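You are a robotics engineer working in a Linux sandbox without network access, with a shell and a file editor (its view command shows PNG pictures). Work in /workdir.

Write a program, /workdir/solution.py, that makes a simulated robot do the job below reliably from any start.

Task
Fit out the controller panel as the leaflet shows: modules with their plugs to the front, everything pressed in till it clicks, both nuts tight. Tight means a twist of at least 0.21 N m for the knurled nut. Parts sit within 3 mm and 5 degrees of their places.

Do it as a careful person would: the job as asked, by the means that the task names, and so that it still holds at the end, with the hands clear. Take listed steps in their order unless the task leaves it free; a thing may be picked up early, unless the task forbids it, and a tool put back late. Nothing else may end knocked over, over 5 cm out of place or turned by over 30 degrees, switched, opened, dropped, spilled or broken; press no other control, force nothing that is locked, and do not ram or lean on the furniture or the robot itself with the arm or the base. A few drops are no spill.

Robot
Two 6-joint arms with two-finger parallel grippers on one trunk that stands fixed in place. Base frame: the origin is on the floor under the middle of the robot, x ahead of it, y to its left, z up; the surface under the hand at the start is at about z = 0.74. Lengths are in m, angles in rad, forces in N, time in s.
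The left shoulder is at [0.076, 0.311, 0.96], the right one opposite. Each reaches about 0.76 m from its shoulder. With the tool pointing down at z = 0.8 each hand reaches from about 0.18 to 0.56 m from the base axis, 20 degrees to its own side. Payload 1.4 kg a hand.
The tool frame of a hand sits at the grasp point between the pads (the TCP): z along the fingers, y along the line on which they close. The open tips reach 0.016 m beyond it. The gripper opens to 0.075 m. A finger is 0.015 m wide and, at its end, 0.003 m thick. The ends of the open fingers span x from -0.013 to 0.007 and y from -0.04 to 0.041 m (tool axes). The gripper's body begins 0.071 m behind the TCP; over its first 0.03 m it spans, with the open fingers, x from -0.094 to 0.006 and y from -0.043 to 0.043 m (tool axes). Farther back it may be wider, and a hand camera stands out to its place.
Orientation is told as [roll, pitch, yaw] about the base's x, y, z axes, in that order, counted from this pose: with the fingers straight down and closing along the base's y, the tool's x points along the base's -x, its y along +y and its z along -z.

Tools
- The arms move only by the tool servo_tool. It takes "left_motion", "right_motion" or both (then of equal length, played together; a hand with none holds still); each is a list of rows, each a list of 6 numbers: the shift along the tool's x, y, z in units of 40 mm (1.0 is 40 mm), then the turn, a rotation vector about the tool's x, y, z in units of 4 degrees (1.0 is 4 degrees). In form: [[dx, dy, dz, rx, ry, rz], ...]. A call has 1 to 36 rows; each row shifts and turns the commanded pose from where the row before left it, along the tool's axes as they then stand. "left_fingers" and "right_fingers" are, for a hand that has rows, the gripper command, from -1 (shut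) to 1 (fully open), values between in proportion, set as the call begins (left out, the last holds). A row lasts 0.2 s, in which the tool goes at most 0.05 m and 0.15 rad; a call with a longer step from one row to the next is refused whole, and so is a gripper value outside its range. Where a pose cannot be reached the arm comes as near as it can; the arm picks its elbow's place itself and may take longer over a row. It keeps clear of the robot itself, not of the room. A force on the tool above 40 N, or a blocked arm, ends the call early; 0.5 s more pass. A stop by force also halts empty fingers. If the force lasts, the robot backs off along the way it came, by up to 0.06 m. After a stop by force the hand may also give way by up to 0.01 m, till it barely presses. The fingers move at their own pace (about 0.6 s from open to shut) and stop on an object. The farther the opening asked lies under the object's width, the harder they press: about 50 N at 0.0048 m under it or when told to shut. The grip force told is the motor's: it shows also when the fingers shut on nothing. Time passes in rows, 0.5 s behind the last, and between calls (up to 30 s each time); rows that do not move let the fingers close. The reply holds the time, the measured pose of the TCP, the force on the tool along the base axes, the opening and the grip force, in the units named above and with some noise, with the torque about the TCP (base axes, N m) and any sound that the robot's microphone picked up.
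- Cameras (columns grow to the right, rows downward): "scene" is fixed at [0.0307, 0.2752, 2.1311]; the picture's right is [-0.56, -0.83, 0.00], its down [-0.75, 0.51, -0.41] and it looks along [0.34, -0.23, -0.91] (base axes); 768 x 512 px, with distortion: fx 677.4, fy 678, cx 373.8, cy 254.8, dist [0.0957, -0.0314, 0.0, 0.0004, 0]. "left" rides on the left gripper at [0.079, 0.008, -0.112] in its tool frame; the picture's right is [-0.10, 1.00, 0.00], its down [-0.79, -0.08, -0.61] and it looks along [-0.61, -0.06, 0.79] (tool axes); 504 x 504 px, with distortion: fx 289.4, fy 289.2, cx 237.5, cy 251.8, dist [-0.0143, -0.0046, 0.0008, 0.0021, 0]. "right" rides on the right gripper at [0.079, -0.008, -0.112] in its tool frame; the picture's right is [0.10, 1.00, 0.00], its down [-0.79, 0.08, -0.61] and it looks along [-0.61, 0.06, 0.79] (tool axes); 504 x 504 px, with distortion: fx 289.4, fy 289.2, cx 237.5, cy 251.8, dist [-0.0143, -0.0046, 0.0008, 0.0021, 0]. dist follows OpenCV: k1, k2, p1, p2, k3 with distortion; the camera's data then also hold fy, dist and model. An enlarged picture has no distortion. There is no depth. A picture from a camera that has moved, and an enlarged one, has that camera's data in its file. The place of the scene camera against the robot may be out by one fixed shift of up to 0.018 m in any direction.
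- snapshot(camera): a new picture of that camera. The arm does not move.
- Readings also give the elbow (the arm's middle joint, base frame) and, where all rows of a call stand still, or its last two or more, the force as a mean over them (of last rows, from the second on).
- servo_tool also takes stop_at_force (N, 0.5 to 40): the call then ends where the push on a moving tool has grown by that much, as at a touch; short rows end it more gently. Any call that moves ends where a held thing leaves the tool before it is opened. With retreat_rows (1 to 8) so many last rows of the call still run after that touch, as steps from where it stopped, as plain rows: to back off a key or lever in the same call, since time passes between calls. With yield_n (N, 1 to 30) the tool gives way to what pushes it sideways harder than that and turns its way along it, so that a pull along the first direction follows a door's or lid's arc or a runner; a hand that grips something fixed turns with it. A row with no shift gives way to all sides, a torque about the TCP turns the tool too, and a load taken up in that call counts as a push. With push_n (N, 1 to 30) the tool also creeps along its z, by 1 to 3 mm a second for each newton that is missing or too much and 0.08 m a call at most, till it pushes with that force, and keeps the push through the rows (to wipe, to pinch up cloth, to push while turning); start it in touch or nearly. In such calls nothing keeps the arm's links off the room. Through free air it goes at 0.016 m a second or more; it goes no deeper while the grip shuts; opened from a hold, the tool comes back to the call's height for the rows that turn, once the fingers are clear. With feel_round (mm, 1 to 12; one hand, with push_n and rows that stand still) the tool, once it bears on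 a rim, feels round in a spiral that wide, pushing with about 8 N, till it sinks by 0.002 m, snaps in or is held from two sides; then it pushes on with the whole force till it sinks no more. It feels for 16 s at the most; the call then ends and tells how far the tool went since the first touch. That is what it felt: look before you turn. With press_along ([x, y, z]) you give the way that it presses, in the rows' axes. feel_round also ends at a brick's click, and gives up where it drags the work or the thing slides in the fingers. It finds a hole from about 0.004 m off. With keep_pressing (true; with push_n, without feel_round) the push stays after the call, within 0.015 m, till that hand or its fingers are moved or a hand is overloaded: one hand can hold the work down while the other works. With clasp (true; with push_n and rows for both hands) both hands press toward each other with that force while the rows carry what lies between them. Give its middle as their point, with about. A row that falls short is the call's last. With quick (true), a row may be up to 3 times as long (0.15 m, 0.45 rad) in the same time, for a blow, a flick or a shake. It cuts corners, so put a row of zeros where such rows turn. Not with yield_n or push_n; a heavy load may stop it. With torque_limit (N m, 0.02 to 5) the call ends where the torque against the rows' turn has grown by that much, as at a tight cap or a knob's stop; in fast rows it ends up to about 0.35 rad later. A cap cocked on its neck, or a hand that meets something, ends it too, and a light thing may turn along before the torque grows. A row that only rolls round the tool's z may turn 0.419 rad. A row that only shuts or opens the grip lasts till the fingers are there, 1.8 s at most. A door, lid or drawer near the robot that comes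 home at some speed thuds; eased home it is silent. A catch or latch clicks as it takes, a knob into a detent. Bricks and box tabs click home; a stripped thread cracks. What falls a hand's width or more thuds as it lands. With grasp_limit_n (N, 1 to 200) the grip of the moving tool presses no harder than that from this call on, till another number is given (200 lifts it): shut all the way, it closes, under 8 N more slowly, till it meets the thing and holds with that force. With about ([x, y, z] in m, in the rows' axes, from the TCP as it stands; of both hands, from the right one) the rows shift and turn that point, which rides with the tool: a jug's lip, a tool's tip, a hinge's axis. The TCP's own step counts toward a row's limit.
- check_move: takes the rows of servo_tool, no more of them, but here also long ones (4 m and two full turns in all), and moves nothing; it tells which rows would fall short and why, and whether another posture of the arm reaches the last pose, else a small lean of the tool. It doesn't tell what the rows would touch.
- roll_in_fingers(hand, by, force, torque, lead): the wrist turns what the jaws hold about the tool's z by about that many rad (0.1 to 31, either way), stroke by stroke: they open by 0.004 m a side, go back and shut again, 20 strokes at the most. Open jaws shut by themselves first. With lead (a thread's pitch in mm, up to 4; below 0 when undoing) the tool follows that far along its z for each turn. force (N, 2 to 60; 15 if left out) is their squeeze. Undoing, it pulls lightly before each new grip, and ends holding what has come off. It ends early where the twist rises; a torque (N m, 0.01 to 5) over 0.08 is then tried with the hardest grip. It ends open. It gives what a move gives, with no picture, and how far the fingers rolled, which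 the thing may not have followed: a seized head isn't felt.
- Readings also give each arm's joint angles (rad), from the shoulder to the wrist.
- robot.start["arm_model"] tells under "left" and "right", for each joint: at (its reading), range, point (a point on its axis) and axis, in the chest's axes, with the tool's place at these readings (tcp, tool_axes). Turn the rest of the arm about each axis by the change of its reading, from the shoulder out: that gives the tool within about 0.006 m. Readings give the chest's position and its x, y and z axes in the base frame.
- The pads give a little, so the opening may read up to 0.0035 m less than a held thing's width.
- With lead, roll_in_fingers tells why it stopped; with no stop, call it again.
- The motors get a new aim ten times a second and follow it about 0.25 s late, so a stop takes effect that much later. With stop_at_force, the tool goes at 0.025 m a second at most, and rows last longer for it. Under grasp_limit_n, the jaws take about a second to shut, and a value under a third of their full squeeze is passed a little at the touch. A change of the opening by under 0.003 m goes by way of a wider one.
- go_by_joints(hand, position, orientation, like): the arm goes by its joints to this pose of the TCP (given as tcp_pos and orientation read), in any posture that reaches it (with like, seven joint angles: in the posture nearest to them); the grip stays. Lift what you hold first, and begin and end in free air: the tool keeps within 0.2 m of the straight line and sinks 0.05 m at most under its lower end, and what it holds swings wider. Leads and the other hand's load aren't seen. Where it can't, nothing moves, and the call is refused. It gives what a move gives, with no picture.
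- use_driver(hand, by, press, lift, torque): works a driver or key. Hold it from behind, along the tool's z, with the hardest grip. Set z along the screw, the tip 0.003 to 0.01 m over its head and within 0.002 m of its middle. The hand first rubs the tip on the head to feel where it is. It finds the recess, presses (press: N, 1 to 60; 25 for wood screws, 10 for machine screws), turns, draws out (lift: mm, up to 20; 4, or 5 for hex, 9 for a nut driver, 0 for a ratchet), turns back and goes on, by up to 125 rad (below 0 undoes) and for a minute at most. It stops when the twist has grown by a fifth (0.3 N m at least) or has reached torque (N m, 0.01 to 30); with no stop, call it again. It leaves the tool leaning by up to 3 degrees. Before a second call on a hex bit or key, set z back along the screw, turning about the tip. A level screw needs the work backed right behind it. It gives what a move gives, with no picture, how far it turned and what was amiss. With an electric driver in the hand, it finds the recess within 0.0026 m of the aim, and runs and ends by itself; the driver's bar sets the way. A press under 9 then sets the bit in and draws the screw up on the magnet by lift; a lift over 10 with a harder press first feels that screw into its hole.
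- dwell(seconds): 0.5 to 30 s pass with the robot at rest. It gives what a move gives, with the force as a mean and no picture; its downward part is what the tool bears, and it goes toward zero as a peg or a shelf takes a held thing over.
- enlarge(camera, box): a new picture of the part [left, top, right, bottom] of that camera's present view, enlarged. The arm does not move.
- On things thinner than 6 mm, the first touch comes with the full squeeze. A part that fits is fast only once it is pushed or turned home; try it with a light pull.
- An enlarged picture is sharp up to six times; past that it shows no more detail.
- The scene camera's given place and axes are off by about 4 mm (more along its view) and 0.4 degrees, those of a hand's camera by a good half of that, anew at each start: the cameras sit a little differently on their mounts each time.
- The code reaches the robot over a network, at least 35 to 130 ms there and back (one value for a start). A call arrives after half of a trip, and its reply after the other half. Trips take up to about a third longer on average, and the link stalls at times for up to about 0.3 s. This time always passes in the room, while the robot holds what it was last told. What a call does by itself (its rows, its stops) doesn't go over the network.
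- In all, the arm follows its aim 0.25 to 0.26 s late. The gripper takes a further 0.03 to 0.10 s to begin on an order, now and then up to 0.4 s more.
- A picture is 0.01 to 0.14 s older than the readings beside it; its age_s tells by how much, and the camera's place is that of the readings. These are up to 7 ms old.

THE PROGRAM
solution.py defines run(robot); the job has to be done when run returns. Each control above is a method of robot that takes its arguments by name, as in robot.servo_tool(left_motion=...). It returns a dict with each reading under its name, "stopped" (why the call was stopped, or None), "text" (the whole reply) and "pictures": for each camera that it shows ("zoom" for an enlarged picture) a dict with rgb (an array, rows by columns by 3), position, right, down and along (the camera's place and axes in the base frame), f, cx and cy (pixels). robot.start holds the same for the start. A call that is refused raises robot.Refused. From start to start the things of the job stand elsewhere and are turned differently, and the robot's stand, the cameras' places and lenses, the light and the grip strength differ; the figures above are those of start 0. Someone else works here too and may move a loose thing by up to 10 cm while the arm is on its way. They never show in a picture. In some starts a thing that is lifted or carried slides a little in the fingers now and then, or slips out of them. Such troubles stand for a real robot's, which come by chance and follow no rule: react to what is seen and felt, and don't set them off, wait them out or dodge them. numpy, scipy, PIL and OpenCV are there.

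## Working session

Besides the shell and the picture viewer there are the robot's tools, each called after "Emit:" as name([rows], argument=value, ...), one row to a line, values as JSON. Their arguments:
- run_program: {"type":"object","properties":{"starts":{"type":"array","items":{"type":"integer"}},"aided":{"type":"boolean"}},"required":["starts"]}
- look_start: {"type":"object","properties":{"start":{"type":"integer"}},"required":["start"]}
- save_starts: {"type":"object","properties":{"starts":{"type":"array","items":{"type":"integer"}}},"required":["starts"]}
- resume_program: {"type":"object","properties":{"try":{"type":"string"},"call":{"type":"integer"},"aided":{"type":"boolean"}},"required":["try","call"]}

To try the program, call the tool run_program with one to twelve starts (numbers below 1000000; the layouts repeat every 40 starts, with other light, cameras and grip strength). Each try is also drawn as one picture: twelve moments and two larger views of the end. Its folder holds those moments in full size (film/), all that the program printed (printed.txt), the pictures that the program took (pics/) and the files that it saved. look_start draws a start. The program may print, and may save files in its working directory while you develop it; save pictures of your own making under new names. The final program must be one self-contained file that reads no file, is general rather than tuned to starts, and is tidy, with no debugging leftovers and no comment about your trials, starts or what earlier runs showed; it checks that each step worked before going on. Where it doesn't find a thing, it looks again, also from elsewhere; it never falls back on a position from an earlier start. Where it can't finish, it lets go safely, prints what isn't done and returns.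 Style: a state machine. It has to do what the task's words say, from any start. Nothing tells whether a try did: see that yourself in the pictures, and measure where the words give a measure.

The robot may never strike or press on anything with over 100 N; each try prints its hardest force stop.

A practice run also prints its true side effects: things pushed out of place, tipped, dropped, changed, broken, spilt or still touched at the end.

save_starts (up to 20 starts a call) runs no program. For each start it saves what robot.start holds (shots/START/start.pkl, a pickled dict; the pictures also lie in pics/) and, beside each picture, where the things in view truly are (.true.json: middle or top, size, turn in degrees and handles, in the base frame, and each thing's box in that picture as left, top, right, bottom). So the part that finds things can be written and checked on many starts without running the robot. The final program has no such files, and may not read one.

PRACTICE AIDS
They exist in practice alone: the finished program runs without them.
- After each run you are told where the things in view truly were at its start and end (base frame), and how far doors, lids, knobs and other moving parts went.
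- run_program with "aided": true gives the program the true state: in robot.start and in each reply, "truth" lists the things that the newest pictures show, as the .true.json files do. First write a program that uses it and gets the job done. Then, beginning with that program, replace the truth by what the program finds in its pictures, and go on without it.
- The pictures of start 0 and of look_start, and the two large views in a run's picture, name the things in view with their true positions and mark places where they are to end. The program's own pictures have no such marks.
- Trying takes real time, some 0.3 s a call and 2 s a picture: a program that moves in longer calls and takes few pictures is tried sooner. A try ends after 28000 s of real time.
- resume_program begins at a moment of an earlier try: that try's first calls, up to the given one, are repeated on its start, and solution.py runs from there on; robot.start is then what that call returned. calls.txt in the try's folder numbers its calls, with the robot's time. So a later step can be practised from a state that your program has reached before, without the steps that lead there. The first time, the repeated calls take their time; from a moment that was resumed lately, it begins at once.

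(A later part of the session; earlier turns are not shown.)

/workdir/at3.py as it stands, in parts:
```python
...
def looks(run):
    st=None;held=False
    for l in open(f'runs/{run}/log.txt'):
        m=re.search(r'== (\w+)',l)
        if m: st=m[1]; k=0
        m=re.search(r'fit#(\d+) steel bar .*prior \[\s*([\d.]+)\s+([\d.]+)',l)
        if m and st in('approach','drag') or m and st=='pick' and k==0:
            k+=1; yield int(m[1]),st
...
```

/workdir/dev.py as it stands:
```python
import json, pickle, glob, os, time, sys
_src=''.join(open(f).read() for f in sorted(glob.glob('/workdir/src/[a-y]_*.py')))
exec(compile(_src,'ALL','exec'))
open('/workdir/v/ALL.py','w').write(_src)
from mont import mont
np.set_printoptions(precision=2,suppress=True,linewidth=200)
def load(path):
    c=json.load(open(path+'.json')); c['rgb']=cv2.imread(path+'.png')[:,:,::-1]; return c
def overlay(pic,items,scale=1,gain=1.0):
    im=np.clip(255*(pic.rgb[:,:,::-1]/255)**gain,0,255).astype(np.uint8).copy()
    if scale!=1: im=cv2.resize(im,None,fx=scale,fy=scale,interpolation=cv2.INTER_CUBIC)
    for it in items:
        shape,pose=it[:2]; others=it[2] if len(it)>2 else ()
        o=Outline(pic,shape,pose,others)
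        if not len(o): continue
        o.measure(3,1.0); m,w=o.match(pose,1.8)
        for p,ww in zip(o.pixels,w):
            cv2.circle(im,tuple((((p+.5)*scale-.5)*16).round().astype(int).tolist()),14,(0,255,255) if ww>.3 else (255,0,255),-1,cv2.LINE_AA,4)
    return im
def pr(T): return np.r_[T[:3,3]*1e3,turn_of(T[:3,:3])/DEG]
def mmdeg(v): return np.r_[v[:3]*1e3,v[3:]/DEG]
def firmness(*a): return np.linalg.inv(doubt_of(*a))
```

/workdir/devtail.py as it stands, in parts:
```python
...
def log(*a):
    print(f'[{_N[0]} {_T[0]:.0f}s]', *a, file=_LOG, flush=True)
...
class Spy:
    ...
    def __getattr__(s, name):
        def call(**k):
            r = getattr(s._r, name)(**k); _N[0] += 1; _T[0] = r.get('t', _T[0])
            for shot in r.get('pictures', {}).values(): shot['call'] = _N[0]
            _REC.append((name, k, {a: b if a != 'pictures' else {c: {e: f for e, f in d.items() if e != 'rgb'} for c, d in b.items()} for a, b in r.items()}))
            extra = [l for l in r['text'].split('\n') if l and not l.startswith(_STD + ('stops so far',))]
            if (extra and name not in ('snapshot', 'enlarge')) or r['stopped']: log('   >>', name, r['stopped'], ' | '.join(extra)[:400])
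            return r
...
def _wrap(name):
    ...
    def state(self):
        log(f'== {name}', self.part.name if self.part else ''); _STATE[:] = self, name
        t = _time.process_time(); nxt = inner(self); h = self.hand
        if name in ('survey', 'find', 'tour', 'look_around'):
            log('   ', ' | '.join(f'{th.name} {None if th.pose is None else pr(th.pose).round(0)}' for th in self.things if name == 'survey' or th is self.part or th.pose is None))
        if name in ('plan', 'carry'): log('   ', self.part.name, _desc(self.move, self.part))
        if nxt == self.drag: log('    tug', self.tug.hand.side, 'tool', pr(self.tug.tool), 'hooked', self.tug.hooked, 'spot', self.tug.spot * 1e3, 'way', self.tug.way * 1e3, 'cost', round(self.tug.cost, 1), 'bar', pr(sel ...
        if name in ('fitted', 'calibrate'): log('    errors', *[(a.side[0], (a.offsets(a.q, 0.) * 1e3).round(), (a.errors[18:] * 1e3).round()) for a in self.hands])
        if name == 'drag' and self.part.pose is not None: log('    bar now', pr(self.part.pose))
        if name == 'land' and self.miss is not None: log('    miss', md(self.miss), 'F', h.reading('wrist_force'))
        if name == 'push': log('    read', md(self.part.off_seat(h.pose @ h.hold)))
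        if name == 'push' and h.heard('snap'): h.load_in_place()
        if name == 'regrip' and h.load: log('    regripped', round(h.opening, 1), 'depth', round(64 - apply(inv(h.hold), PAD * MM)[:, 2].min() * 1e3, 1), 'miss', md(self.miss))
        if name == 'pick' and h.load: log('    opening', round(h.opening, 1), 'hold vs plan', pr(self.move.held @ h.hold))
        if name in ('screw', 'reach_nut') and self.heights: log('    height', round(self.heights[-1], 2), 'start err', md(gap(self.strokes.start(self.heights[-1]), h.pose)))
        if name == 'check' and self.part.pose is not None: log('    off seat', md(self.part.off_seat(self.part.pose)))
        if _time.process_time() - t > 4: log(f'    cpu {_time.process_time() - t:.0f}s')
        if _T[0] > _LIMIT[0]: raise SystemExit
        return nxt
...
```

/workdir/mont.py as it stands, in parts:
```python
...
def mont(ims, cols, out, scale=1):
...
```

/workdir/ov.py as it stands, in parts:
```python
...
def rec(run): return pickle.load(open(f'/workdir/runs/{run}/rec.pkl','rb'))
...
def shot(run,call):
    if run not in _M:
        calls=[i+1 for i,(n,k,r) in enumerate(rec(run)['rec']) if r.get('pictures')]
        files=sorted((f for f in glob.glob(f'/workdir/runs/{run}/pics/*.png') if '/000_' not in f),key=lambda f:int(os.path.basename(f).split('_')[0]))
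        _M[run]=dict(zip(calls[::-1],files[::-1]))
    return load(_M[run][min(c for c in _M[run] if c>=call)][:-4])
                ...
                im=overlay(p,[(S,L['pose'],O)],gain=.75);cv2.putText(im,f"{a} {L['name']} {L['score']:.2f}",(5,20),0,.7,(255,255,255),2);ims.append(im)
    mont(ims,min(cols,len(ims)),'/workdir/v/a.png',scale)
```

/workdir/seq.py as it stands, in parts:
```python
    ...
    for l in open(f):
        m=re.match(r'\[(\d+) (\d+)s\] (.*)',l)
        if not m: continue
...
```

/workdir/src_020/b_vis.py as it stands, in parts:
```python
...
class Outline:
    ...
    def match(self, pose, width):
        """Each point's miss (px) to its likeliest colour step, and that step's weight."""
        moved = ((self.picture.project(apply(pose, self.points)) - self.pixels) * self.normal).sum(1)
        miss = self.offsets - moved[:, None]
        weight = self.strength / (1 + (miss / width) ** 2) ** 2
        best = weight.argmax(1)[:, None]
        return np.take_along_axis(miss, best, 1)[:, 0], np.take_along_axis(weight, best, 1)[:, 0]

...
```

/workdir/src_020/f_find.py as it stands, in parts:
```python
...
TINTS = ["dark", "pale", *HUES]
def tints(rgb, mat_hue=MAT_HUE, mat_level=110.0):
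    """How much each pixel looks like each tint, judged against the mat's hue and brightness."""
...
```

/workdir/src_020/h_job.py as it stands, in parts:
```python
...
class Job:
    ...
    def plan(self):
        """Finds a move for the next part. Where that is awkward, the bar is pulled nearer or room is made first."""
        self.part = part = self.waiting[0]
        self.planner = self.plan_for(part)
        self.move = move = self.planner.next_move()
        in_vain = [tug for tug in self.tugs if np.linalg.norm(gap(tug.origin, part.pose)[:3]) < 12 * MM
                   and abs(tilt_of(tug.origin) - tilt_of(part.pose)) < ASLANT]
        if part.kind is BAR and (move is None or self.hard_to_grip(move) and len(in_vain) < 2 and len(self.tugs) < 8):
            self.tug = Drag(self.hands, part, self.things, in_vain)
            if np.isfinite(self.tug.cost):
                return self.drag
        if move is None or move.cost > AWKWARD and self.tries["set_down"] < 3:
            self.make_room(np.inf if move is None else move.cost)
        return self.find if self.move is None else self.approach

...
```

Emit:
run_program(starts=[0,2,3,5,6,9,10,13,15,17,18,19])

```text
start 0: the program ran to its end; ended at 622 s after 245 calls; force stops 0; side effects: none; picture: runs/021_start0/film.png
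truly, at the start (base frame, m): hold-down bar middle [0.667, -0.255, 0.754], turned -88.0 degrees; power module middle [0.552, 0.254, 0.772], turned -73.0 degrees; processor module middle [0.749, 0.301, 0.772], turned -110.0 degrees; safety module middle [0.672, 0.421, 0.772], turned -97.0 degrees; input module middle [0.653, 0.296, 0.772], turned -75.0 degrees; output module middle [0.612, 0.355, 0.772], turned -103.0 degrees; terminal plug middle [0.48, 0.363, 0.754], turned -90.0 degrees; terminal plug middle [0.48, 0.287, 0.754], turned -90.0 degrees; terminal plug middle [0.48, 0.401, 0.754], turned -90.0 degrees; terminal plug middle [0.48, 0.325, 0.754], turned -90.0 degrees; terminal plug middle [0.48, 0.249, 0.754], turned -90.0 degrees; plug-in relay middle [0.459, -0.154, 0.76], turned -67.0 degrees; plug-in relay middle [0.382, -0.127, 0.76], turned -108.0 degrees; plug-in relay middle [0.455, -0.246, 0.76], turned -84.0 degrees; plug-in relay middle [0.4, -0.228, 0.76], turned -112.0 degrees; blade fuse middle [0.565, -0.225, 0.759], turned -90.0 degrees
truly, at the end (base frame, m): hold-down bar middle [0.667, -0.255, 0.754], turned -88.0 degrees; power module middle [0.552, 0.254, 0.772], turned -73.0 degrees; processor module middle [0.749, 0.301, 0.772], turned -110.0 degrees; safety module middle [0.672, 0.421, 0.772], turned -97.0 degrees; input module middle [0.653, 0.296, 0.772], turned -75.0 degrees; output module middle [0.612, 0.355, 0.772], turned -103.0 degrees; terminal plug middle [0.48, 0.363, 0.754], turned -90.0 degrees; terminal plug middle [0.48, 0.287, 0.754], turned -90.0 degrees; terminal plug middle [0.48, 0.401, 0.754], turned -90.0 degrees; terminal plug middle [0.48, 0.325, 0.754], turned -90.0 degrees; terminal plug middle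 [0.48, 0.249, 0.754], turned -90.0 degrees; plug-in relay middle [0.459, -0.154, 0.76], turned -67.0 degrees; plug-in relay middle [0.382, -0.127, 0.76], turned -108.0 degrees; plug-in relay middle [0.455, -0.246, 0.76], turned -84.0 degrees; plug-in relay middle [0.4, -0.228, 0.76], turned -112.0 degrees; blade fuse middle [0.565, -0.225, 0.759], turned -90.0 degrees
gave up on brass nut
carry: the part slipped out of the fingers
dev time limit

start 2: the program ran to its end; ended at 622 s after 296 calls; force stops 0; side effects: wc power is still touched; picture: runs/021_start2/film.png
truly, at the start (base frame, m): hold-down bar middle [0.669, -0.234, 0.754], turned -87.0 degrees; power module middle [0.577, 0.242, 0.772], turned -72.0 degrees; processor module middle [0.744, 0.321, 0.772], turned -55.0 degrees; safety module middle [0.582, 0.425, 0.772], turned -124.0 degrees; input module middle [0.653, 0.306, 0.772], turned -99.0 degrees; output module middle [0.566, 0.333, 0.772], turned -100.0 degrees; terminal plug middle [0.48, 0.363, 0.754], turned -90.0 degrees; terminal plug middle [0.48, 0.287, 0.754], turned -90.0 degrees; terminal plug middle [0.48, 0.401, 0.754], turned -90.0 degrees; terminal plug middle [0.48, 0.325, 0.754], turned -90.0 degrees; terminal plug middle [0.48, 0.249, 0.754], turned -90.0 degrees; plug-in relay middle [0.386, -0.144, 0.76], turned -97.0 degrees; plug-in relay middle [0.498, -0.247, 0.76], turned -85.0 degrees; plug-in relay middle [0.486, -0.295, 0.76], turned -64.0 degrees; plug-in relay middle [0.371, -0.24, 0.76], turned -54.0 degrees; blade fuse middle [0.565, -0.225, 0.759], turned -90.0 degrees
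truly, at the end (base frame, m): hold-down bar middle [0.669, -0.234, 0.754], turned -87.0 degrees; power module middle [0.447, 0.222, 0.809], turned -107.0 degrees; processor module middle [0.654, 0.221, 0.772], turned -65.0 degrees; safety module middle [0.692, 0.276, 0.772], turned -125.0 degrees; input module middle [0.444, 0.297, 0.769], turned -179.0 degrees; output module middle [0.373, -0.016, 0.772], turned -30.0 degrees; terminal plug middle [0.48, 0.363, 0.754], turned -90.0 degrees; terminal plug middle [0.48, 0.401, 0.754], turned -90.0 degrees; terminal plug middle [0.48, 0.249, 0.754], turned -91.0 degrees; plug-in relay middle [0.386, -0.144, 0.76], turned -97.0 degrees; plug-in relay middle [0.498, -0.247, 0.76], turned -85.0 degrees; plug-in relay middle [0.486, -0.295, 0.76], turned -64.0 degrees; plug-in relay middle [0.371, -0.24, 0.76], turned -54.0 degrees; blade fuse middle [0.565, -0.225, 0.759], turned -90.0 degrees; blade fuse middle [0.565, -0.263, 0.759], turned -90.0 degrees; blade fuse middle [0.565, -0.187, 0.759], turned -90.0 degrees
carry: the part slipped out of the fingers
carry: the part slipped out of the fingers
carry: the part slipped out of the fingers
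carry: the part slipped out of the fingers
carry: the part slipped out of the fingers
carry: the part slipped out of the fingers
dev time limit

start 3: the program ran to its end; ended at 621 s after 334 calls; force stops 0; side effects: none; picture: runs/021_start3/film.png
truly, at the start (base frame, m): hold-down bar middle [0.678, -0.272, 0.754], turned -79.0 degrees; power module middle [0.587, 0.26, 0.772], turned -81.0 degrees; processor module middle [0.763, 0.285, 0.772], turned -108.0 degrees; safety module middle [0.645, 0.348, 0.772], turned -90.0 degrees; input module middle [0.679, 0.294, 0.772], turned -73.0 degrees; output module middle [0.558, 0.344, 0.772], turned -89.0 degrees; terminal plug middle [0.48, 0.363, 0.754], turned -90.0 degrees; terminal plug middle [0.48, 0.287, 0.754], turned -90.0 degrees; terminal plug middle [0.48, 0.401, 0.754], turned -90.0 degrees; terminal plug middle [0.48, 0.325, 0.754], turned -90.0 degrees; terminal plug middle [0.48, 0.249, 0.754], turned -90.0 degrees; plug-in relay middle [0.447, -0.119, 0.76], turned -132.0 degrees; plug-in relay middle [0.414, -0.23, 0.76], turned -100.0 degrees; plug-in relay middle [0.493, -0.257, 0.76], turned -119.0 degrees; plug-in relay middle [0.491, -0.367, 0.76], turned -49.0 degrees; blade fuse middle [0.565, -0.225, 0.759], turned -90.0 degrees
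truly, at the end (base frame, m): hold-down bar middle [0.677, -0.272, 0.754], turned -81.0 degrees; power module middle [0.433, 0.199, 0.754], turned 126.0 degrees; processor module middle [0.684, -0.176, 0.767], turned 39.0 degrees; safety module middle [0.553, 0.301, 0.754], turned -124.0 degrees; input module middle [0.368, -0.13, 0.772], turned -37.0 degrees; output module middle [0.686, 0.28, 0.754], turned -70.0 degrees; terminal plug middle [0.481, 0.362, 0.754], turned -90.0 degrees; terminal plug middle [0.48, 0.287, 0.754], turned -90.0 degrees; terminal plug middle [0.48, 0.401, 0.754], turned -90.0 degrees; terminal plug middle [0.48, 0.325, 0.754], turned -90.0 degrees; terminal plug middle [0.48, 0.249, 0.754], turned -90.0 degrees; plug-in relay middle [0.447, -0.119, 0.76], turned -132.0 degrees; plug-in relay middle [0.414, -0.23, 0.76], turned -100.0 degrees; plug-in relay middle [0.493, -0.257, 0.76], turned -119.0 degrees; plug-in relay middle [0.491, -0.367, 0.76], turned -49.0 degrees; blade fuse middle [0.565, -0.225, 0.759], turned -90.0 degrees
carry: the part slipped out of the fingers
carry: the part slipped out of the fingers
carry: the part slipped out of the fingers
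carry: the part slipped out of the fingers
carry: the part slipped out of the fingers
carry: the part slipped out of the fingers
carry: the part slipped out of the fingers
carry: the part slipped out of the fingers
dev time limit

start 5: the program ran to its end; ended at 415 s after 287 calls; force stops 0; side effects: none; picture: runs/021_start5/film.png
truly, at the start (base frame, m): hold-down bar middle [0.667, -0.255, 0.754], turned -87.0 degrees; power module middle [0.557, 0.247, 0.772], turned -106.0 degrees; processor module middle [0.659, 0.318, 0.772], turned -86.0 degrees; safety module middle [0.579, 0.42, 0.772], turned -51.0 degrees; input module middle [0.648, 0.234, 0.772], turned -93.0 degrees; output module middle [0.563, 0.31, 0.772], turned -98.0 degrees; terminal plug middle [0.48, 0.363, 0.754], turned -90.0 degrees; terminal plug middle [0.48, 0.287, 0.754], turned -90.0 degrees; terminal plug middle [0.48, 0.401, 0.754], turned -90.0 degrees; terminal plug middle [0.48, 0.325, 0.754], turned -90.0 degrees; terminal plug middle [0.48, 0.249, 0.754], turned -90.0 degrees; plug-in relay middle [0.455, -0.176, 0.76], turned -74.0 degrees; plug-in relay middle [0.418, -0.13, 0.76], turned -104.0 degrees; plug-in relay middle [0.44, -0.264, 0.76], turned -86.0 degrees; plug-in relay middle [0.393, -0.215, 0.76], turned -89.0 degrees; blade fuse middle [0.565, -0.225, 0.759], turned -90.0 degrees
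truly, at the end (base frame, m): hold-down bar middle [0.667, -0.255, 0.754], turned -87.0 degrees; power module middle [0.557, 0.247, 0.772], turned -106.0 degrees; processor module middle [0.659, 0.318, 0.772], turned -86.0 degrees; safety module middle [0.579, 0.42, 0.772], turned -51.0 degrees; input module middle [0.648, 0.234, 0.772], turned -93.0 degrees; output module middle [0.562, 0.317, 0.772], turned -113.0 degrees; terminal plug middle [0.48, 0.363, 0.754], turned -90.0 degrees; terminal plug middle [0.48, 0.287, 0.754], turned -90.0 degrees; terminal plug middle [0.48, 0.401, 0.754], turned -90.0 degrees; terminal plug middle [0.48, 0.325, 0.754], turned -90.0 degrees; terminal plug middle [0.48, 0.249, 0.754], turned -90.0 degrees; plug-in relay middle [0.455, -0.176, 0.76], turned -74.0 degrees; plug-in relay middle [0.418, -0.13, 0.76], turned -104.0 degrees; plug-in relay middle [0.44, -0.264, 0.76], turned -86.0 degrees; plug-in relay middle [0.393, -0.215, 0.76], turned -89.0 degrees; blade fuse middle [0.565, -0.225, 0.759], turned -90.0 degrees
carry: the part slipped out of the fingers
carry: the part slipped out of the fingers
carry: the part slipped out of the fingers
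gave up on brass nut
gave up on brass nut
The panel is fitted out.

start 6: the program ran to its end; ended at 627 s after 305 calls; force stops 0; side effects: none; picture: runs/021_start6/film.png
truly, at the start (base frame, m): hold-down bar middle [0.643, -0.232, 0.754], turned -91.0 degrees; power module middle [0.559, 0.252, 0.772], turned -83.0 degrees; processor module middle [0.68, 0.372, 0.772], turned -87.0 degrees; safety module middle [0.574, 0.392, 0.772], turned -82.0 degrees; input module middle [0.687, 0.291, 0.772], turned -82.0 degrees; output module middle [0.586, 0.326, 0.772], turned -79.0 degrees; terminal plug middle [0.48, 0.363, 0.754], turned -90.0 degrees; terminal plug middle [0.48, 0.287, 0.754], turned -90.0 degrees; terminal plug middle [0.48, 0.401, 0.754], turned -90.0 degrees; terminal plug middle [0.48, 0.325, 0.754], turned -90.0 degrees; terminal plug middle [0.48, 0.249, 0.754], turned -90.0 degrees; plug-in relay middle [0.367, -0.109, 0.76], turned -88.0 degrees; plug-in relay middle [0.517, -0.166, 0.76], turned -79.0 degrees; plug-in relay middle [0.479, -0.241, 0.76], turned -89.0 degrees; plug-in relay middle [0.473, -0.347, 0.76], turned -92.0 degrees; blade fuse middle [0.565, -0.225, 0.759], turned -90.0 degrees
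truly, at the end (base frame, m): hold-down bar middle [0.643, -0.232, 0.754], turned -91.0 degrees; power module middle [0.367, 0.236, 0.772], turned -90.0 degrees; processor module middle [0.363, 0.148, 0.768], turned -180.0 degrees; safety module middle [0.365, 0.04, 0.754], turned -92.0 degrees; input module middle [0.473, 0.463, 0.754], turned -60.0 degrees; output module middle [0.572, 0.0, 0.769], turned 0.0 degrees; terminal plug middle [0.48, 0.363, 0.754], turned -90.0 degrees; terminal plug middle [0.48, 0.287, 0.754], turned -91.0 degrees; terminal plug middle [0.48, 0.401, 0.754], turned -90.0 degrees; terminal plug middle [0.48, 0.325, 0.754], turned -90.0 degrees; terminal plug middle [0.481, 0.266, 0.758], turned 56.0 degrees; plug-in relay middle [0.367, -0.109, 0.76], turned -88.0 degrees; plug-in relay middle [0.517, -0.166, 0.76], turned -79.0 degrees; plug-in relay middle [0.479, -0.241, 0.76], turned -89.0 degrees; plug-in relay middle [0.473, -0.347, 0.76], turned -92.0 degrees; blade fuse middle [0.565, -0.225, 0.759], turned -90.0 degrees
carry: the part slipped out of the fingers
carry: the part slipped out of the fingers
carry: the part slipped out of the fingers
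carry: the part slipped out of the fingers
carry: the part slipped out of the fingers
dev time limit

start 9: the program ran to its end; ended at 174 s after 172 calls; force stops 0; side effects: none; picture: runs/021_start9/film.png
truly, at the start (base frame, m): hold-down bar middle [0.663, -0.273, 0.754], turned -94.0 degrees; power module middle [0.581, 0.237, 0.772], turned -83.0 degrees; processor module middle [0.784, 0.317, 0.772], turned -116.0 degrees; safety module middle [0.644, 0.416, 0.772], turned -47.0 degrees; input module middle [0.745, 0.241, 0.772], turned -117.0 degrees; output module middle [0.561, 0.343, 0.772], turned -101.0 degrees; terminal plug middle [0.48, 0.363, 0.754], turned -90.0 degrees; terminal plug middle [0.48, 0.287, 0.754], turned -90.0 degrees; terminal plug middle [0.48, 0.401, 0.754], turned -90.0 degrees; terminal plug middle [0.48, 0.325, 0.754], turned -90.0 degrees; terminal plug middle [0.48, 0.249, 0.754], turned -90.0 degrees; plug-in relay middle [0.436, -0.117, 0.76], turned -108.0 degrees; plug-in relay middle [0.507, -0.221, 0.76], turned -70.0 degrees; plug-in relay middle [0.441, -0.302, 0.76], turned -83.0 degrees; plug-in relay middle [0.589, -0.386, 0.76], turned -113.0 degrees; blade fuse middle [0.565, -0.225, 0.759], turned -90.0 degrees
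truly, at the end (base frame, m): hold-down bar middle [0.628, -0.155, 0.744], turned 168.0 degrees; power module middle [0.581, 0.237, 0.772], turned -83.0 degrees; processor module middle [0.784, 0.317, 0.772], turned -116.0 degrees; safety module middle [0.644, 0.416, 0.772], turned -47.0 degrees; input module middle [0.745, 0.241, 0.772], turned -117.0 degrees; output module middle [0.561, 0.343, 0.772], turned -101.0 degrees; terminal plug middle [0.48, 0.363, 0.754], turned -90.0 degrees; terminal plug middle [0.48, 0.287, 0.754], turned -90.0 degrees; terminal plug middle [0.48, 0.401, 0.754], turned -90.0 degrees; terminal plug middle [0.48, 0.325, 0.754], turned -90.0 degrees; terminal plug middle [0.48, 0.249, 0.754], turned -90.0 degrees; plug-in relay middle [0.436, -0.117, 0.76], turned -108.0 degrees; plug-in relay middle [0.507, -0.221, 0.76], turned -70.0 degrees; plug-in relay middle [0.441, -0.302, 0.76], turned -83.0 degrees; plug-in relay middle [0.589, -0.386, 0.76], turned -113.0 degrees; blade fuse middle [0.565, -0.225, 0.759], turned -90.0 degrees
carry: the part slipped out of the fingers
gave up on tin bar
The panel is fitted out.

start 10: the program ran to its end; ended at 625 s after 319 calls; force stops 0; side effects: none; picture: runs/021_start10/film.png
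truly, at the start (base frame, m): hold-down bar middle [0.697, -0.254, 0.749], turned -83.0 degrees; power module middle [0.55, 0.241, 0.772], turned -108.0 degrees; processor module middle [0.69, 0.374, 0.772], turned -77.0 degrees; safety module middle [0.564, 0.387, 0.772], turned -82.0 degrees; input module middle [0.69, 0.257, 0.772], turned -69.0 degrees; output module middle [0.539, 0.323, 0.772], turned -111.0 degrees; terminal plug middle [0.48, 0.363, 0.754], turned -90.0 degrees; terminal plug middle [0.48, 0.287, 0.754], turned -90.0 degrees; terminal plug middle [0.48, 0.401, 0.754], turned -90.0 degrees; terminal plug middle [0.48, 0.325, 0.754], turned -90.0 degrees; terminal plug middle [0.48, 0.249, 0.754], turned -90.0 degrees; plug-in relay middle [0.427, -0.157, 0.76], turned -90.0 degrees; plug-in relay middle [0.387, -0.112, 0.76], turned -77.0 degrees; plug-in relay middle [0.413, -0.295, 0.76], turned -79.0 degrees; plug-in relay middle [0.46, -0.331, 0.76], turned -96.0 degrees; blade fuse middle [0.565, -0.225, 0.759], turned -90.0 degrees
truly, at the end (base frame, m): hold-down bar middle [0.7, -0.253, 0.744], turned -86.0 degrees; power module middle [0.657, -0.294, 0.762], turned 90.0 degrees; processor module middle [0.348, 0.232, 0.754], turned 109.0 degrees; safety module middle [0.544, 0.271, 0.772], turned -121.0 degrees; input module middle [0.675, 0.284, 0.754], turned 117.0 degrees; output module middle [0.55, 0.405, 0.754], turned 165.0 degrees; terminal plug middle [0.48, 0.363, 0.754], turned -90.0 degrees; terminal plug middle [0.48, 0.286, 0.754], turned -90.0 degrees; terminal plug middle [0.48, 0.401, 0.754], turned -90.0 degrees; terminal plug middle [0.48, 0.325, 0.754], turned -90.0 degrees; terminal plug middle [0.48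, 0.249, 0.754], turned -91.0 degrees; plug-in relay middle [0.427, -0.157, 0.76], turned -90.0 degrees; plug-in relay middle [0.387, -0.112, 0.76], turned -77.0 degrees; plug-in relay middle [0.413, -0.295, 0.76], turned -79.0 degrees; plug-in relay middle [0.46, -0.331, 0.76], turned -96.0 degrees; blade fuse middle [0.565, -0.225, 0.759], turned -90.0 degrees
carry: the part slipped out of the fingers
carry: the part slipped out of the fingers
carry: the part slipped out of the fingers
carry: the part slipped out of the fingers
carry: the part slipped out of the fingers
pick: the part slipped out of the fingers
carry: the part slipped out of the fingers
carry: the part slipped out of the fingers
dev time limit

start 13: the program ran to its end; ended at 636 s after 398 calls; force stops 0; side effects: none; picture: runs/021_start13/film.png
truly, at the start (base frame, m): hold-down bar middle [0.667, -0.271, 0.754], turned -87.0 degrees; power module middle [0.564, 0.254, 0.772], turned -110.0 degrees; processor module middle [0.668, 0.356, 0.772], turned -76.0 degrees; safety module middle [0.571, 0.382, 0.772], turned -120.0 degrees; input module middle [0.69, 0.268, 0.772], turned -104.0 degrees; output module middle [0.569, 0.317, 0.772], turned -93.0 degrees; terminal plug middle [0.48, 0.363, 0.754], turned -90.0 degrees; terminal plug middle [0.48, 0.287, 0.754], turned -90.0 degrees; terminal plug middle [0.48, 0.401, 0.754], turned -90.0 degrees; terminal plug middle [0.48, 0.325, 0.754], turned -90.0 degrees; terminal plug middle [0.48, 0.249, 0.754], turned -90.0 degrees; plug-in relay middle [0.5, -0.176, 0.76], turned -60.0 degrees; plug-in relay middle [0.491, -0.223, 0.76], turned -104.0 degrees; plug-in relay middle [0.427, -0.269, 0.76],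 turned -99.0 degrees; plug-in relay middle [0.525, -0.314, 0.76], turned -50.0 degrees; blade fuse middle [0.565, -0.225, 0.759], turned -90.0 degrees
truly, at the end (base frame, m): hold-down bar middle [0.718, -0.232, 0.745], turned 174.0 degrees; power module middle [0.564, 0.254, 0.772], turned -110.0 degrees; processor module middle [0.668, 0.356, 0.772], turned -76.0 degrees; safety module middle [0.571, 0.382, 0.772], turned -120.0 degrees; input module middle [0.69, 0.268, 0.772], turned -104.0 degrees; output module middle [0.569, 0.317, 0.772], turned -93.0 degrees; terminal plug middle [0.48, 0.363, 0.754], turned -90.0 degrees; terminal plug middle [0.48, 0.287, 0.754], turned -90.0 degrees; terminal plug middle [0.48, 0.401, 0.754], turned -90.0 degrees; terminal plug middle [0.48, 0.325, 0.754], turned -90.0 degrees; terminal plug middle [0.48, 0.249, 0.754], turned -90.0 degrees; plug-in relay middle [0.5, -0.176, 0.76], turned -60.0 degrees; plug-in relay middle [0.491, -0.223, 0.76], turned -104.0 degrees; plug-in relay middle [0.427, -0.269, 0.76], turned -99.0 degrees; plug-in relay middle [0.522, -0.311, 0.76], turned -58.0 degrees; blade fuse middle [0.565, -0.225, 0.759], turned -90.0 degrees
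carry: the part slipped out of the fingers
carry: the part slipped out of the fingers
carry: the part slipped out of the fingers
carry: the part slipped out of the fingers
carry: the part slipped out of the fingers
carry: the part slipped out of the fingers
carry: the part slipped out of the fingers
carry: the part slipped out of the fingers
dev time limit

start 15: the program ran to its end; ended at 624 s after 436 calls; force stops 0; side effects: wc processor is still touched; picture: runs/021_start15/film.png
truly, at the start (base frame, m): hold-down bar middle [0.66, -0.249, 0.754], turned -90.0 degrees; power module middle [0.56, 0.255, 0.772], turned -76.0 degrees; processor module middle [0.649, 0.323, 0.772], turned -113.0 degrees; safety module middle [0.636, 0.406, 0.772], turned -112.0 degrees; input module middle [0.66, 0.249, 0.772], turned -99.0 degrees; output module middle [0.564, 0.331, 0.772], turned -99.0 degrees; terminal plug middle [0.48, 0.363, 0.754], turned -90.0 degrees; terminal plug middle [0.48, 0.287, 0.754], turned -90.0 degrees; terminal plug middle [0.48, 0.401, 0.754], turned -90.0 degrees; terminal plug middle [0.48, 0.325, 0.754], turned -90.0 degrees; terminal plug middle [0.48, 0.249, 0.754], turned -90.0 degrees; plug-in relay middle [0.433, -0.129, 0.76], turned -69.0 degrees; plug-in relay middle [0.378, -0.213, 0.76], turned -65.0 degrees; plug-in relay middle [0.485, -0.221, 0.76], turned -105.0 degrees; plug-in relay middle [0.62, -0.376, 0.76], turned -46.0 degrees; blade fuse middle [0.565, -0.225, 0.759], turned -90.0 degrees
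truly, at the end (base frame, m): hold-down bar middle [0.66, -0.249, 0.754], turned -90.0 degrees; power module middle [0.698, 0.175, 0.768], turned -79.0 degrees; processor module middle [0.349, -0.005, 0.906], turned 91.0 degrees; safety module middle [0.435, 0.481, 0.754], turned 7.0 degrees; input module middle [0.521, 0.325, 0.781], turned -93.0 degrees; output module middle [0.298, -0.102, 0.768], turned -119.0 degrees; terminal plug middle [0.481, 0.363, 0.754], turned -90.0 degrees; terminal plug middle [0.48, 0.287, 0.754], turned -90.0 degrees; terminal plug middle [0.48, 0.401, 0.754], turned -90.0 degrees; terminal plug middle [0.48, 0.324, 0.754], turned -90.0 degrees; terminal plug middle [0.48, 0.249, 0.754], turned -90.0 degrees; plug-in relay middle [0.433, -0.129, 0.76], turned -69.0 degrees; plug-in relay middle [0.378, -0.213, 0.76], turned -65.0 degrees; plug-in relay middle [0.485, -0.221, 0.76], turned -105.0 degrees; plug-in relay middle [0.62, -0.376, 0.76], turned -46.0 degrees; blade fuse middle [0.565, -0.225, 0.759], turned -90.0 degrees
carry: the part slipped out of the fingers
carry: the part slipped out of the fingers
carry: the part slipped out of the fingers
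carry: the part slipped out of the fingers
set_down: out of reach
set_down: out of reach
set_down: out of reach
set_down: out of reach
set_down: out of reach
set_down: out of reach
set_down: out of reach
set_down: out of reach
set_down: out of reach
set_down: out of reach
set_down: out of reach
set_down: out of reach
set_down: out of reach
set_down: out of reach
set_down: out of reach
set_down: out of reach
set_down: out of reach
set_down: out of reach
set_down: out of reach
set_down: out of reach
set_down: out of reach
set_down: out of reach
set_down: out of reach
gave up on red module
carry: the part slipped out of the fingers
set_down: out of reach
set_down: out of reach
set_down: out of reach
set_down: out of reach
set_down: out of reach
set_down: out of reach
set_down: out of reach
set_down: out of reach
set_down: out of reach
set_down: out of reach
set_down: out of reach
set_down: out of reach
set_down: out of reach
set_down: out of reach
set_down: out of reach
set_down: out of reach
set_down: out of reach
set_down: out of reach
set_down: out of reach
set_down: out of reach
set_down: out of reach
set_down: out of reach
set_down: out of reach
dev time limit

start 17: the program ran to its end; ended at 627 s after 256 calls; force stops 0; side effects: none; picture: runs/021_start17/film.png
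truly, at the start (base frame, m): hold-down bar middle [0.692, -0.277, 0.749], turned -101.0 degrees; power module middle [0.574, 0.262, 0.772], turned -84.0 degrees; processor module middle [0.658, 0.337, 0.772], turned -91.0 degrees; safety module middle [0.668, 0.404, 0.772], turned -114.0 degrees; input module middle [0.654, 0.287, 0.772], turned -97.0 degrees; output module middle [0.546, 0.331, 0.772], turned -79.0 degrees; terminal plug middle [0.48, 0.363, 0.754], turned -90.0 degrees; terminal plug middle [0.48, 0.287, 0.754], turned -90.0 degrees; terminal plug middle [0.48, 0.401, 0.754], turned -90.0 degrees; terminal plug middle [0.48, 0.325, 0.754], turned -90.0 degrees; terminal plug middle [0.48, 0.249, 0.754], turned -90.0 degrees; plug-in relay middle [0.426, -0.102, 0.76], turned -68.0 degrees; plug-in relay middle [0.481, -0.234, 0.76], turned -66.0 degrees; plug-in relay middle [0.449, -0.172, 0.76], turned -53.0 degrees; plug-in relay middle [0.353, -0.233, 0.76], turned -49.0 degrees; blade fuse middle [0.565, -0.225, 0.759], turned -90.0 degrees
truly, at the end (base frame, m): hold-down bar middle [0.692, -0.277, 0.749], turned -101.0 degrees; power module middle [0.574, 0.262, 0.772], turned -84.0 degrees; processor module middle [0.658, 0.337, 0.772], turned -91.0 degrees; safety module middle [0.668, 0.404, 0.772], turned -114.0 degrees; input module middle [0.654, 0.287, 0.772], turned -97.0 degrees; output module middle [0.546, 0.331, 0.772], turned -79.0 degrees; terminal plug middle [0.48, 0.363, 0.754], turned -90.0 degrees; terminal plug middle [0.48, 0.287, 0.754], turned -90.0 degrees; terminal plug middle [0.48, 0.401, 0.754], turned -90.0 degrees; terminal plug middle [0.48, 0.325, 0.754], turned -90.0 degrees; terminal plug middle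 [0.48, 0.249, 0.754], turned -90.0 degrees; plug-in relay middle [0.426, -0.102, 0.76], turned -68.0 degrees; plug-in relay middle [0.481, -0.234, 0.76], turned -66.0 degrees; plug-in relay middle [0.449, -0.172, 0.76], turned -53.0 degrees; plug-in relay middle [0.353, -0.233, 0.76], turned -49.0 degrees; blade fuse middle [0.565, -0.225, 0.759], turned -90.0 degrees
carry: the part slipped out of the fingers
gave up on brass nut
dev time limit

start 18: the program ran to its end; ended at 621 s after 310 calls; force stops 0; side effects: none; picture: runs/021_start18/film.png
truly, at the start (base frame, m): hold-down bar middle [0.712, -0.25, 0.744], turned -99.0 degrees; power module middle [0.556, 0.237, 0.772], turned -98.0 degrees; processor module middle [0.669, 0.319, 0.772], turned -90.0 degrees; safety module middle [0.573, 0.404, 0.772], turned -116.0 degrees; input module middle [0.638, 0.242, 0.772], turned -95.0 degrees; output module middle [0.589, 0.345, 0.772], turned -88.0 degrees; terminal plug middle [0.48, 0.363, 0.754], turned -90.0 degrees; terminal plug middle [0.48, 0.287, 0.754], turned -90.0 degrees; terminal plug middle [0.48, 0.401, 0.754], turned -90.0 degrees; terminal plug middle [0.48, 0.325, 0.754], turned -90.0 degrees; terminal plug middle [0.48, 0.249, 0.754], turned -90.0 degrees; plug-in relay middle [0.446, -0.067, 0.76], turned -87.0 degrees; plug-in relay middle [0.476, -0.165, 0.76], turned -60.0 degrees; plug-in relay middle [0.415, -0.234, 0.76], turned -80.0 degrees; plug-in relay middle [0.5, -0.334, 0.76], turned -98.0 degrees; blade fuse middle [0.565, -0.225, 0.759], turned -90.0 degrees
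truly, at the end (base frame, m): hold-down bar middle [0.712, -0.25, 0.744], turned -99.0 degrees; power module middle [0.556, 0.237, 0.772], turned -98.0 degrees; processor module middle [0.669, 0.319, 0.772], turned -90.0 degrees; safety module middle [0.573, 0.404, 0.772], turned -116.0 degrees; input module middle [0.638, 0.242, 0.772], turned -95.0 degrees; output module middle [0.589, 0.356, 0.774], turned -89.0 degrees; terminal plug middle [0.48, 0.363, 0.754], turned -90.0 degrees; terminal plug middle [0.48, 0.287, 0.754], turned -90.0 degrees; terminal plug middle [0.48, 0.401, 0.754], turned -90.0 degrees; terminal plug middle [0.48, 0.325, 0.754], turned -90.0 degrees; terminal plug middle [0.48, 0.249, 0.754], turned -90.0 degrees; plug-in relay middle [0.476, -0.165, 0.76], turned -60.0 degrees; plug-in relay middle [0.415, -0.234, 0.76], turned -80.0 degrees; plug-in relay middle [0.5, -0.334, 0.76], turned -98.0 degrees; blade fuse middle [0.565, -0.225, 0.759], turned -90.0 degrees; blade fuse middle [0.565, -0.263, 0.759], turned -90.0 degrees
carry: the part slipped out of the fingers
set_down: the part slipped out of the fingers
carry: the part slipped out of the fingers
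carry: the part slipped out of the fingers
pick: the part slipped out of the fingers
dev time limit

start 19: the program ran to its end; ended at 626 s after 301 calls; force stops 0; side effects: none; picture: runs/021_start19/film.png
truly, at the start (base frame, m): hold-down bar middle [0.708, -0.222, 0.744], turned -94.0 degrees; power module middle [0.551, 0.241, 0.772], turned -89.0 degrees; processor module middle [0.653, 0.38, 0.772], turned -97.0 degrees; safety module middle [0.694, 0.311, 0.772], turned -72.0 degrees; input module middle [0.657, 0.248, 0.772], turned -68.0 degrees; output module middle [0.592, 0.32, 0.772], turned -92.0 degrees; terminal plug middle [0.48, 0.363, 0.754], turned -90.0 degrees; terminal plug middle [0.48, 0.287, 0.754], turned -90.0 degrees; terminal plug middle [0.48, 0.401, 0.754], turned -90.0 degrees; terminal plug middle [0.48, 0.325, 0.754], turned -90.0 degrees; terminal plug middle [0.48, 0.249, 0.754], turned -90.0 degrees; plug-in relay middle [0.353, -0.053, 0.76], turned -97.0 degrees; plug-in relay middle [0.465, -0.209, 0.76], turned -131.0 degrees; plug-in relay middle [0.408, -0.284, 0.76], turned -109.0 degrees; plug-in relay middle [0.396, -0.332, 0.76], turned -84.0 degrees; blade fuse middle [0.565, -0.225, 0.759], turned -90.0 degrees
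truly, at the end (base frame, m): hold-down bar middle [0.708, -0.222, 0.744], turned -94.0 degrees; power module middle [0.555, 0.24, 0.772], turned -88.0 degrees; processor module middle [0.653, 0.38, 0.772], turned -97.0 degrees; safety module middle [0.694, 0.311, 0.772], turned -72.0 degrees; input module middle [0.657, 0.248, 0.772], turned -68.0 degrees; output module middle [0.592, 0.32, 0.772], turned -92.0 degrees; terminal plug middle [0.48, 0.363, 0.754], turned -90.0 degrees; terminal plug middle [0.48, 0.287, 0.754], turned -89.0 degrees; terminal plug middle [0.48, 0.401, 0.754], turned -90.0 degrees; terminal plug middle [0.479, 0.343, 0.758], turned -138.0 degrees; terminal plug middle [0.48, 0.249, 0.754], turned -90.0 degrees; plug-in relay middle [0.353, -0.053, 0.76], turned -97.0 degrees; plug-in relay middle [0.465, -0.209, 0.76], turned -131.0 degrees; plug-in relay middle [0.408, -0.284, 0.76], turned -109.0 degrees; plug-in relay middle [0.396, -0.332, 0.76], turned -84.0 degrees; blade fuse middle [0.565, -0.225, 0.759], turned -90.0 degrees
carry: the part slipped out of the fingers
carry: the part slipped out of the fingers
carry: the part slipped out of the fingers
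dev time limit
```

```bash
cd /workdir; cat > ts.py <<'EOF'
"""ts.py RUN_startN [from to]: compact story of a toss run"""
import sys,re
for run in sys.argv[1].split(','):
    a,b=(int(v) for v in sys.argv[2:4]) if len(sys.argv)>2 else (0,1e9); o=[f'## {run}']; last=None; cur=''
    for l in open(f'runs/{run}/log.txt'):
        m=re.match(r'\[(\d+) (\d+)s\] (.*)',l)
        if not m or not a<=int(m[1])<=b: continue
        c,x=m[1],re.sub(r'\s+',' ',m[3].strip()).replace('[ ','[').replace('.]',']').replace('. ',' ')
        if x.startswith('=='):
            st=x.split()[1]; cur=' '.join(x.split()[2:])
            t={'find':'F','tour':'','look_around':'LA','pick':'P','set_down':'SD','drag':'DR','approach':'a'}.get(st,'')
            if t: o.append(t+(c if t!='a' else ''))
            if st=='tour': o.append('t')
        elif x.startswith('DROP'): o.append('\n DROP '+x.split()[1]+'@'+c+' t'+x.split()[-1])
        elif x.startswith('TOSS-OK'): o.append('OK')
        elif 'GIVING' in x: o.append('GIVEUP\n')
        elif x.startswith('TROUBLE') and 'slipped' not in x: o.append('!'+x[8:14])
        elif x.startswith('ATTI'): o.append('ATT')
        elif x.startswith('search') and cur and cur in x and 'up' in x and float(x.split()[3])>.5 and o[-1]!='t': o.append('{'+x.split()[3]+' '+x.split('up')[1].strip(' []')+'}')
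        elif re.match(r'\w+ \w+ (left|right) lean \d+ from',x): o.append('('+('' if cur in x else x.split()[0]+':')+re.sub(r'.* (l|r)\w+ lean (\d+) from (\S+) to.*(seat|stand).*cost (\S+)',r'\1\2 \4 \5',x).replace('seat','S').replace('stand','st')+')')
        elif x.endswith('NONE'): o.append('NONE')
    s=' '.join(o); s=re.sub(r'((?: \S+){1,6}?)\1{2,}',r'\1 ...',re.sub(r'F\d+ (\{[^}]*\} )?t NONE',r'F \1NONE',s)); print(s[:int(sys.argv[4]) if len(sys.argv)>4 else 1500])
EOF
python ts.py 021_start0,021_start5,021_start17,021_start18,021_start19
```

```text
## 021_start0 t (r20 st 4.4) a P32 NONE SD38 LA46 {0.64 93 1 35} (l40 S 2.5) a (l40 S 2.5) a LA55 {0.65 100 -0 -0} (r50 st 5.2) a P61 NONE SD67 LA75 {0.64 89 13 44} (l20 S 3.0) a LA81 {0.63 41 30 86} (l20 S 0.3) a LA86 {0.62 24 -1 -97} (r35 st 6.7) a P92 LA94 {0.65 91 2 40} (l40 S 3.5) a P100 LA102 {0.65 91 -1 42} (l20 S 4.0) a LA107 {0.65 100 0 0} (l40 S 4.5) a LA112 {0.69 100 0 0} (l40 S 5.5) a LA117 {0.67 100 0 0} (l40 S 6.5) a LA123 {0.64 88 -8 48} (l20 S 5.0) a LA128 {0.65 100 0 -0} (l40 S 7.5) a LA133 {0.64 100 0 -0} (l40 S 8.5) a LA138 {0.66 100 0 -0} (l40 S 9.5) a LA143 {0.66 100 0 -0} (l40 S 10.5) a LA148 {0.69 100 0 0} (l40 S 11.5) a LA153 {0.71 100 0 0} (l45 st 12.0) a LA158 {0.62 25 -2 -97} (l40 S 12.5) a LA163 {0.64 100 -0 -0} (r42 st 12.9) a LA169 {0.65 87 -31 39} (l40 S 3.5) a LA176 {0.62 23 5 -97} (l45 st 13.0) a LA182 {0.66 59 7 80} (l20 S 0.3) a LA187 {0.63 22 0 -98} GIVEUP
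 (r42 st 13.8) a LA195 {0.66 66 -74 14} (l40 S 15.2) a LA201 {0.61 100 -0 -0} (l30 st 7.6) a P206 LA208 {0.67 63 -15 76} (r25 S 0.5) a P214 NONE SD220 LA228 {0.83 -0 0 100} (r25 S 0.5) a P233 OK 
 DROP brass@241 t61
## 021_start5 t (r20 st 4.4) a P31 NONE SD37 LA45 {0.86 0 0 100} (l20 S 0.3) a P51 OK 
 DROP brass@60 t5 (r20 st 4.4) a LA68 {0.87 -0 0 100} (r20 st 4.4) a P73 NONE SD79 LA87 {0.85 0 0 100} (l20 S 0.3) a P93 OK 
 DROP brass@102 t58 F106 {0.77 8 -32 94} {0.68 100 -0 -0} t (l20 S 0.8) a P117 (l20 S 1.1) a P125 OK 
 DROP brass@134 t61 NONE F138 {0.72 100 0 -0} {0.67 100 -0 -0} t NONE F146 {0.72 100 0 -0} {0.68 100 -0 0} t NONE F153 {0.72 100 0 -0} {0.68 100 -0 0} t NONE F160 {0.71 100 0 -0} {0.68 100 -0 -0} t NONE F167 {0.71 100 0 -0} {0.65 100 -0 -0} t NONE F174 {0.72 100 0 -0} {0.68 100 -0 -0} t NONE F181 {0.71 100 0 -0} {0.66 100 -0 0} t NONE F188 {0.71 100 0 -0} {0.67 100 -0 -0} t NONE F195 {0.72 100 0 -0} {0.68 100 -0 -0} t NONE F202 {0.71 100 0 -0} {0.66 100 -0 0} t NONE GIVEUP
 NONE F {0.69 100 -0 -0} NONE F {0.65 100 -0 -0} NONE F {0.76 100 -0 -0} NONE F {0.68 100 -0 -0} NONE F {0.69 100 -0 0} NONE F {0.75 100 -0 -0} NONE F {0.68 100 -0 -0} NONE F {0.77 100 -0 -0} NONE F {0.67 100 -0 -0} NONE F {0.68 100 -0 0} NONE GIVEUP

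## 021_start17 t (r20 st 4.4) a P41 NONE SD47 LA55 {0.63 100 0 -0} (r20 st 4.4) a P60 NONE SD66 LA74 {0.71 0 -0 100} (l20 S 0.3) a P80 OK 
 DROP brass@88 t3 (r40 st 12.2) a LA96 {0.75 100 -0 0} (r40 st 6.9) a LA102 {0.69 100 0 0} (r30 st 7.5) a LA107 {0.71 100 -0 -0} (r5 st 7.9) a LA112 {0.71 100 -0 -0} (r40 st 7.9) a LA117 {0.73 100 -0 0} (r30 st 8.5) a LA122 {0.71 100 -0 -0} (r10 st 8.3) a LA127 {0.71 100 -0 -0} (r5 st 8.8) a LA132 {0.70 100 0 0} (r50 st 9.1) a P137 LA139 {0.73 100 -0 0} (r40 st 9.2) a LA144 {0.72 100 -0 -0} (r25 st 9.2) a P150 LA152 {0.73 100 -0 -0} (r10 st 9.2) a LA157 {0.71 100 0 -0} (r30 st 9.6) a LA162 {0.73 100 -0 -0} (r5 st 9.9) a LA167 {0.69 100 -0 0} (r10 st 9.7) a (r40 st 9.5) a LA175 {0.69 100 -0 -0} (r50 st 10.2) a LA180 {0.72 100 0 -0} (r10 st 9.6) a P185 LA187 {0.69 100 -0 0} (r10 st 10.3) a LA192 {0.71 100 -0 -0} (r25 st 10.1) a P197 LA204 {0.67 100 -0 -0} (r30 st 10.5) a LA210 {0.71 100 -0 -0} (r10 st 10.6) a P215 LA217 {0.72 100 0 0} (r5 st 10.9) a LA222 {0.68 100 -0 -0} (r50 st 11.0) a LA227 {0.69 100 0 -0} GIVEUP
 F231 {0.77 100 -0 -0} t (l30 st 8.4) a P242 NONE SD248
## 021_start18 t (r20 st 4.4) a P32 NONE SD38 LA46 {0.83 0 -0 100} (l20 S 0.3) a P52 OK 
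 DROP brass@60 t63 (r35 st 4.8) a P68 NONE SD74 F78 {0.84 -0 0 100} {0.79 -0 0 100} t (l40 S 2.4) a P92 LA94 {0.63 -15 -3 99} (r35 st 4.9) a P100 NONE SD106 LA114 {0.84 0 0 100} (l20 S 0.3) a P120 OK 
 DROP brass@128 t63 (l55 st 7.3) a P135 LA139 {0.59 100 0 -0} (l50 st 13.3) a LA144 {0.62 100 -0 0} (l55 st 16.2) a LA150 {0.63 100 -0 -0} (l10 st 7.6) a P155 NONE SD162 LA170 {0.68 100 8 -4} (r40 st 6.7) a P176 NONE SD182 LA190 {0.66 100 -0 -0} (l40 S 2.5) a LA196 F198 {0.80 -0 0 100} t (l40 S 3.4) a P228 LA230 {0.64 -0 0 100} (l40 S 3.5) a P235 OK 
 DROP brass@243 t89 (l40 S 3.9) a P251 LA253 {0.60 -15 -3 99} (l50 st 8.5) a P258 NONE SD264 LA272 {0.66 67 73 11} (r40 st 6.1) a (r40 st 6.1) a P282 NONE SD288 LA296 {0.83 0 0 100} (l35 S 0.7) a P302
## 021_start19 t (r20 st 4.4) a P32 NONE SD39 LA47 {0.84 0 0 100} (l20 S 0.3) a P53 OK 
 DROP brass@61 t63 (r25 st 4.6) a P69 NONE SD75 LA83 {0.86 0 0 100} (l20 S 0.3) a P89 OK 
 DROP brass@98 t59 F102 {0.91 0 -0 100} {0.83 100 -0 0} t (l0 S 1.1) a P116 OK 
 DROP brass@124 t11 (l45 st 13.0) a P131 NONE SD137 LA145 {0.73 100 -0 -0} (r40 st 6.6) a LA152 F154 {0.82 -0 -0 -100} {0.56 100 0 0} t (l45 st 12.1) a P168 NONE SD175 LA183 {0.92 100 -0 0} (r40 st 7.6) a LA189 {0.57 100 -0 -0} (r40 st 8.6) a LA195 F197 {0.55 100 -0 -0} {0.55 100 -0 0} t NONE F208 {0.55 100 0 0} {0.55 100 0 0} t NONE F218 {0.55 100 0 0} {0.55 100 0 0} t NONE F228 {0.56 100 0 0} {0.56 100 -0 0} t (r40 st 9.6) a LA244 (r40 st 10.6) a LA249 (l40 S 3.7) a LA255 {0.75 100 0 0} (r40 st 11.6) a LA261 (l40 st 6.7) a LA267 {0.75 100 -0 0} (r40 st 12.6) a LA273 (r30 st 7.4) a LA278 (r50 st 7.9) a LA283 (r10 st 8.0) a LA288 (l40 st 8.1) a LA294 {0.70 100 0 0} (r40 st 13.6) a
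```

```bash
cd /workdir; cat > nv.py <<'EOF'
"""nv.py RUN,call ... : crops of hand pictures around the brass blob nearest the picture's middle"""
from ov import *
ims=[]
for a in sys.argv[1:]:
    if '_' in a: run=a; continue
    R=rec(run)['rec']; call=next(i+1 for i in range(int(a),len(R)) if R[i][2].get('pictures') and R[i][0] in('snapshot','enlarge')); im=shot(run,call)['rgb']
    t=tints(im); m=cv2.GaussianBlur(t[TINTS.index('yellow')],(0,0),5); yy,xx=np.mgrid[:m.shape[0],:m.shape[1]]
    m=m*np.exp(-((xx-250)**2+(yy-270)**2)/2/170**2); y,x=np.unravel_index(m.argmax(),m.shape); r=45 if R[call-1][0]=='snapshot' else 150
    c=cv2.resize(cv2.getRectSubPix(np.ascontiguousarray(im[:,:,::-1]),(2*r,2*r),(float(x),float(y))),(220,220),interpolation=cv2.INTER_CUBIC)
    c=(255*(c/255)**.8).astype(np.uint8); cv2.putText(c,f'{run[9:]}:{call}',(3,15),0,.5,(255,255,255),1); ims.append(c)
mont(ims,6,'/workdir/v/a.png',1)
EOF
python nv.py 021_start0 46 50 55 75 81 86 021_start17 55 96 100 102 021_start18 139 170 190 253 272 021_start19 145 150 183
```

```text
(no output)
```

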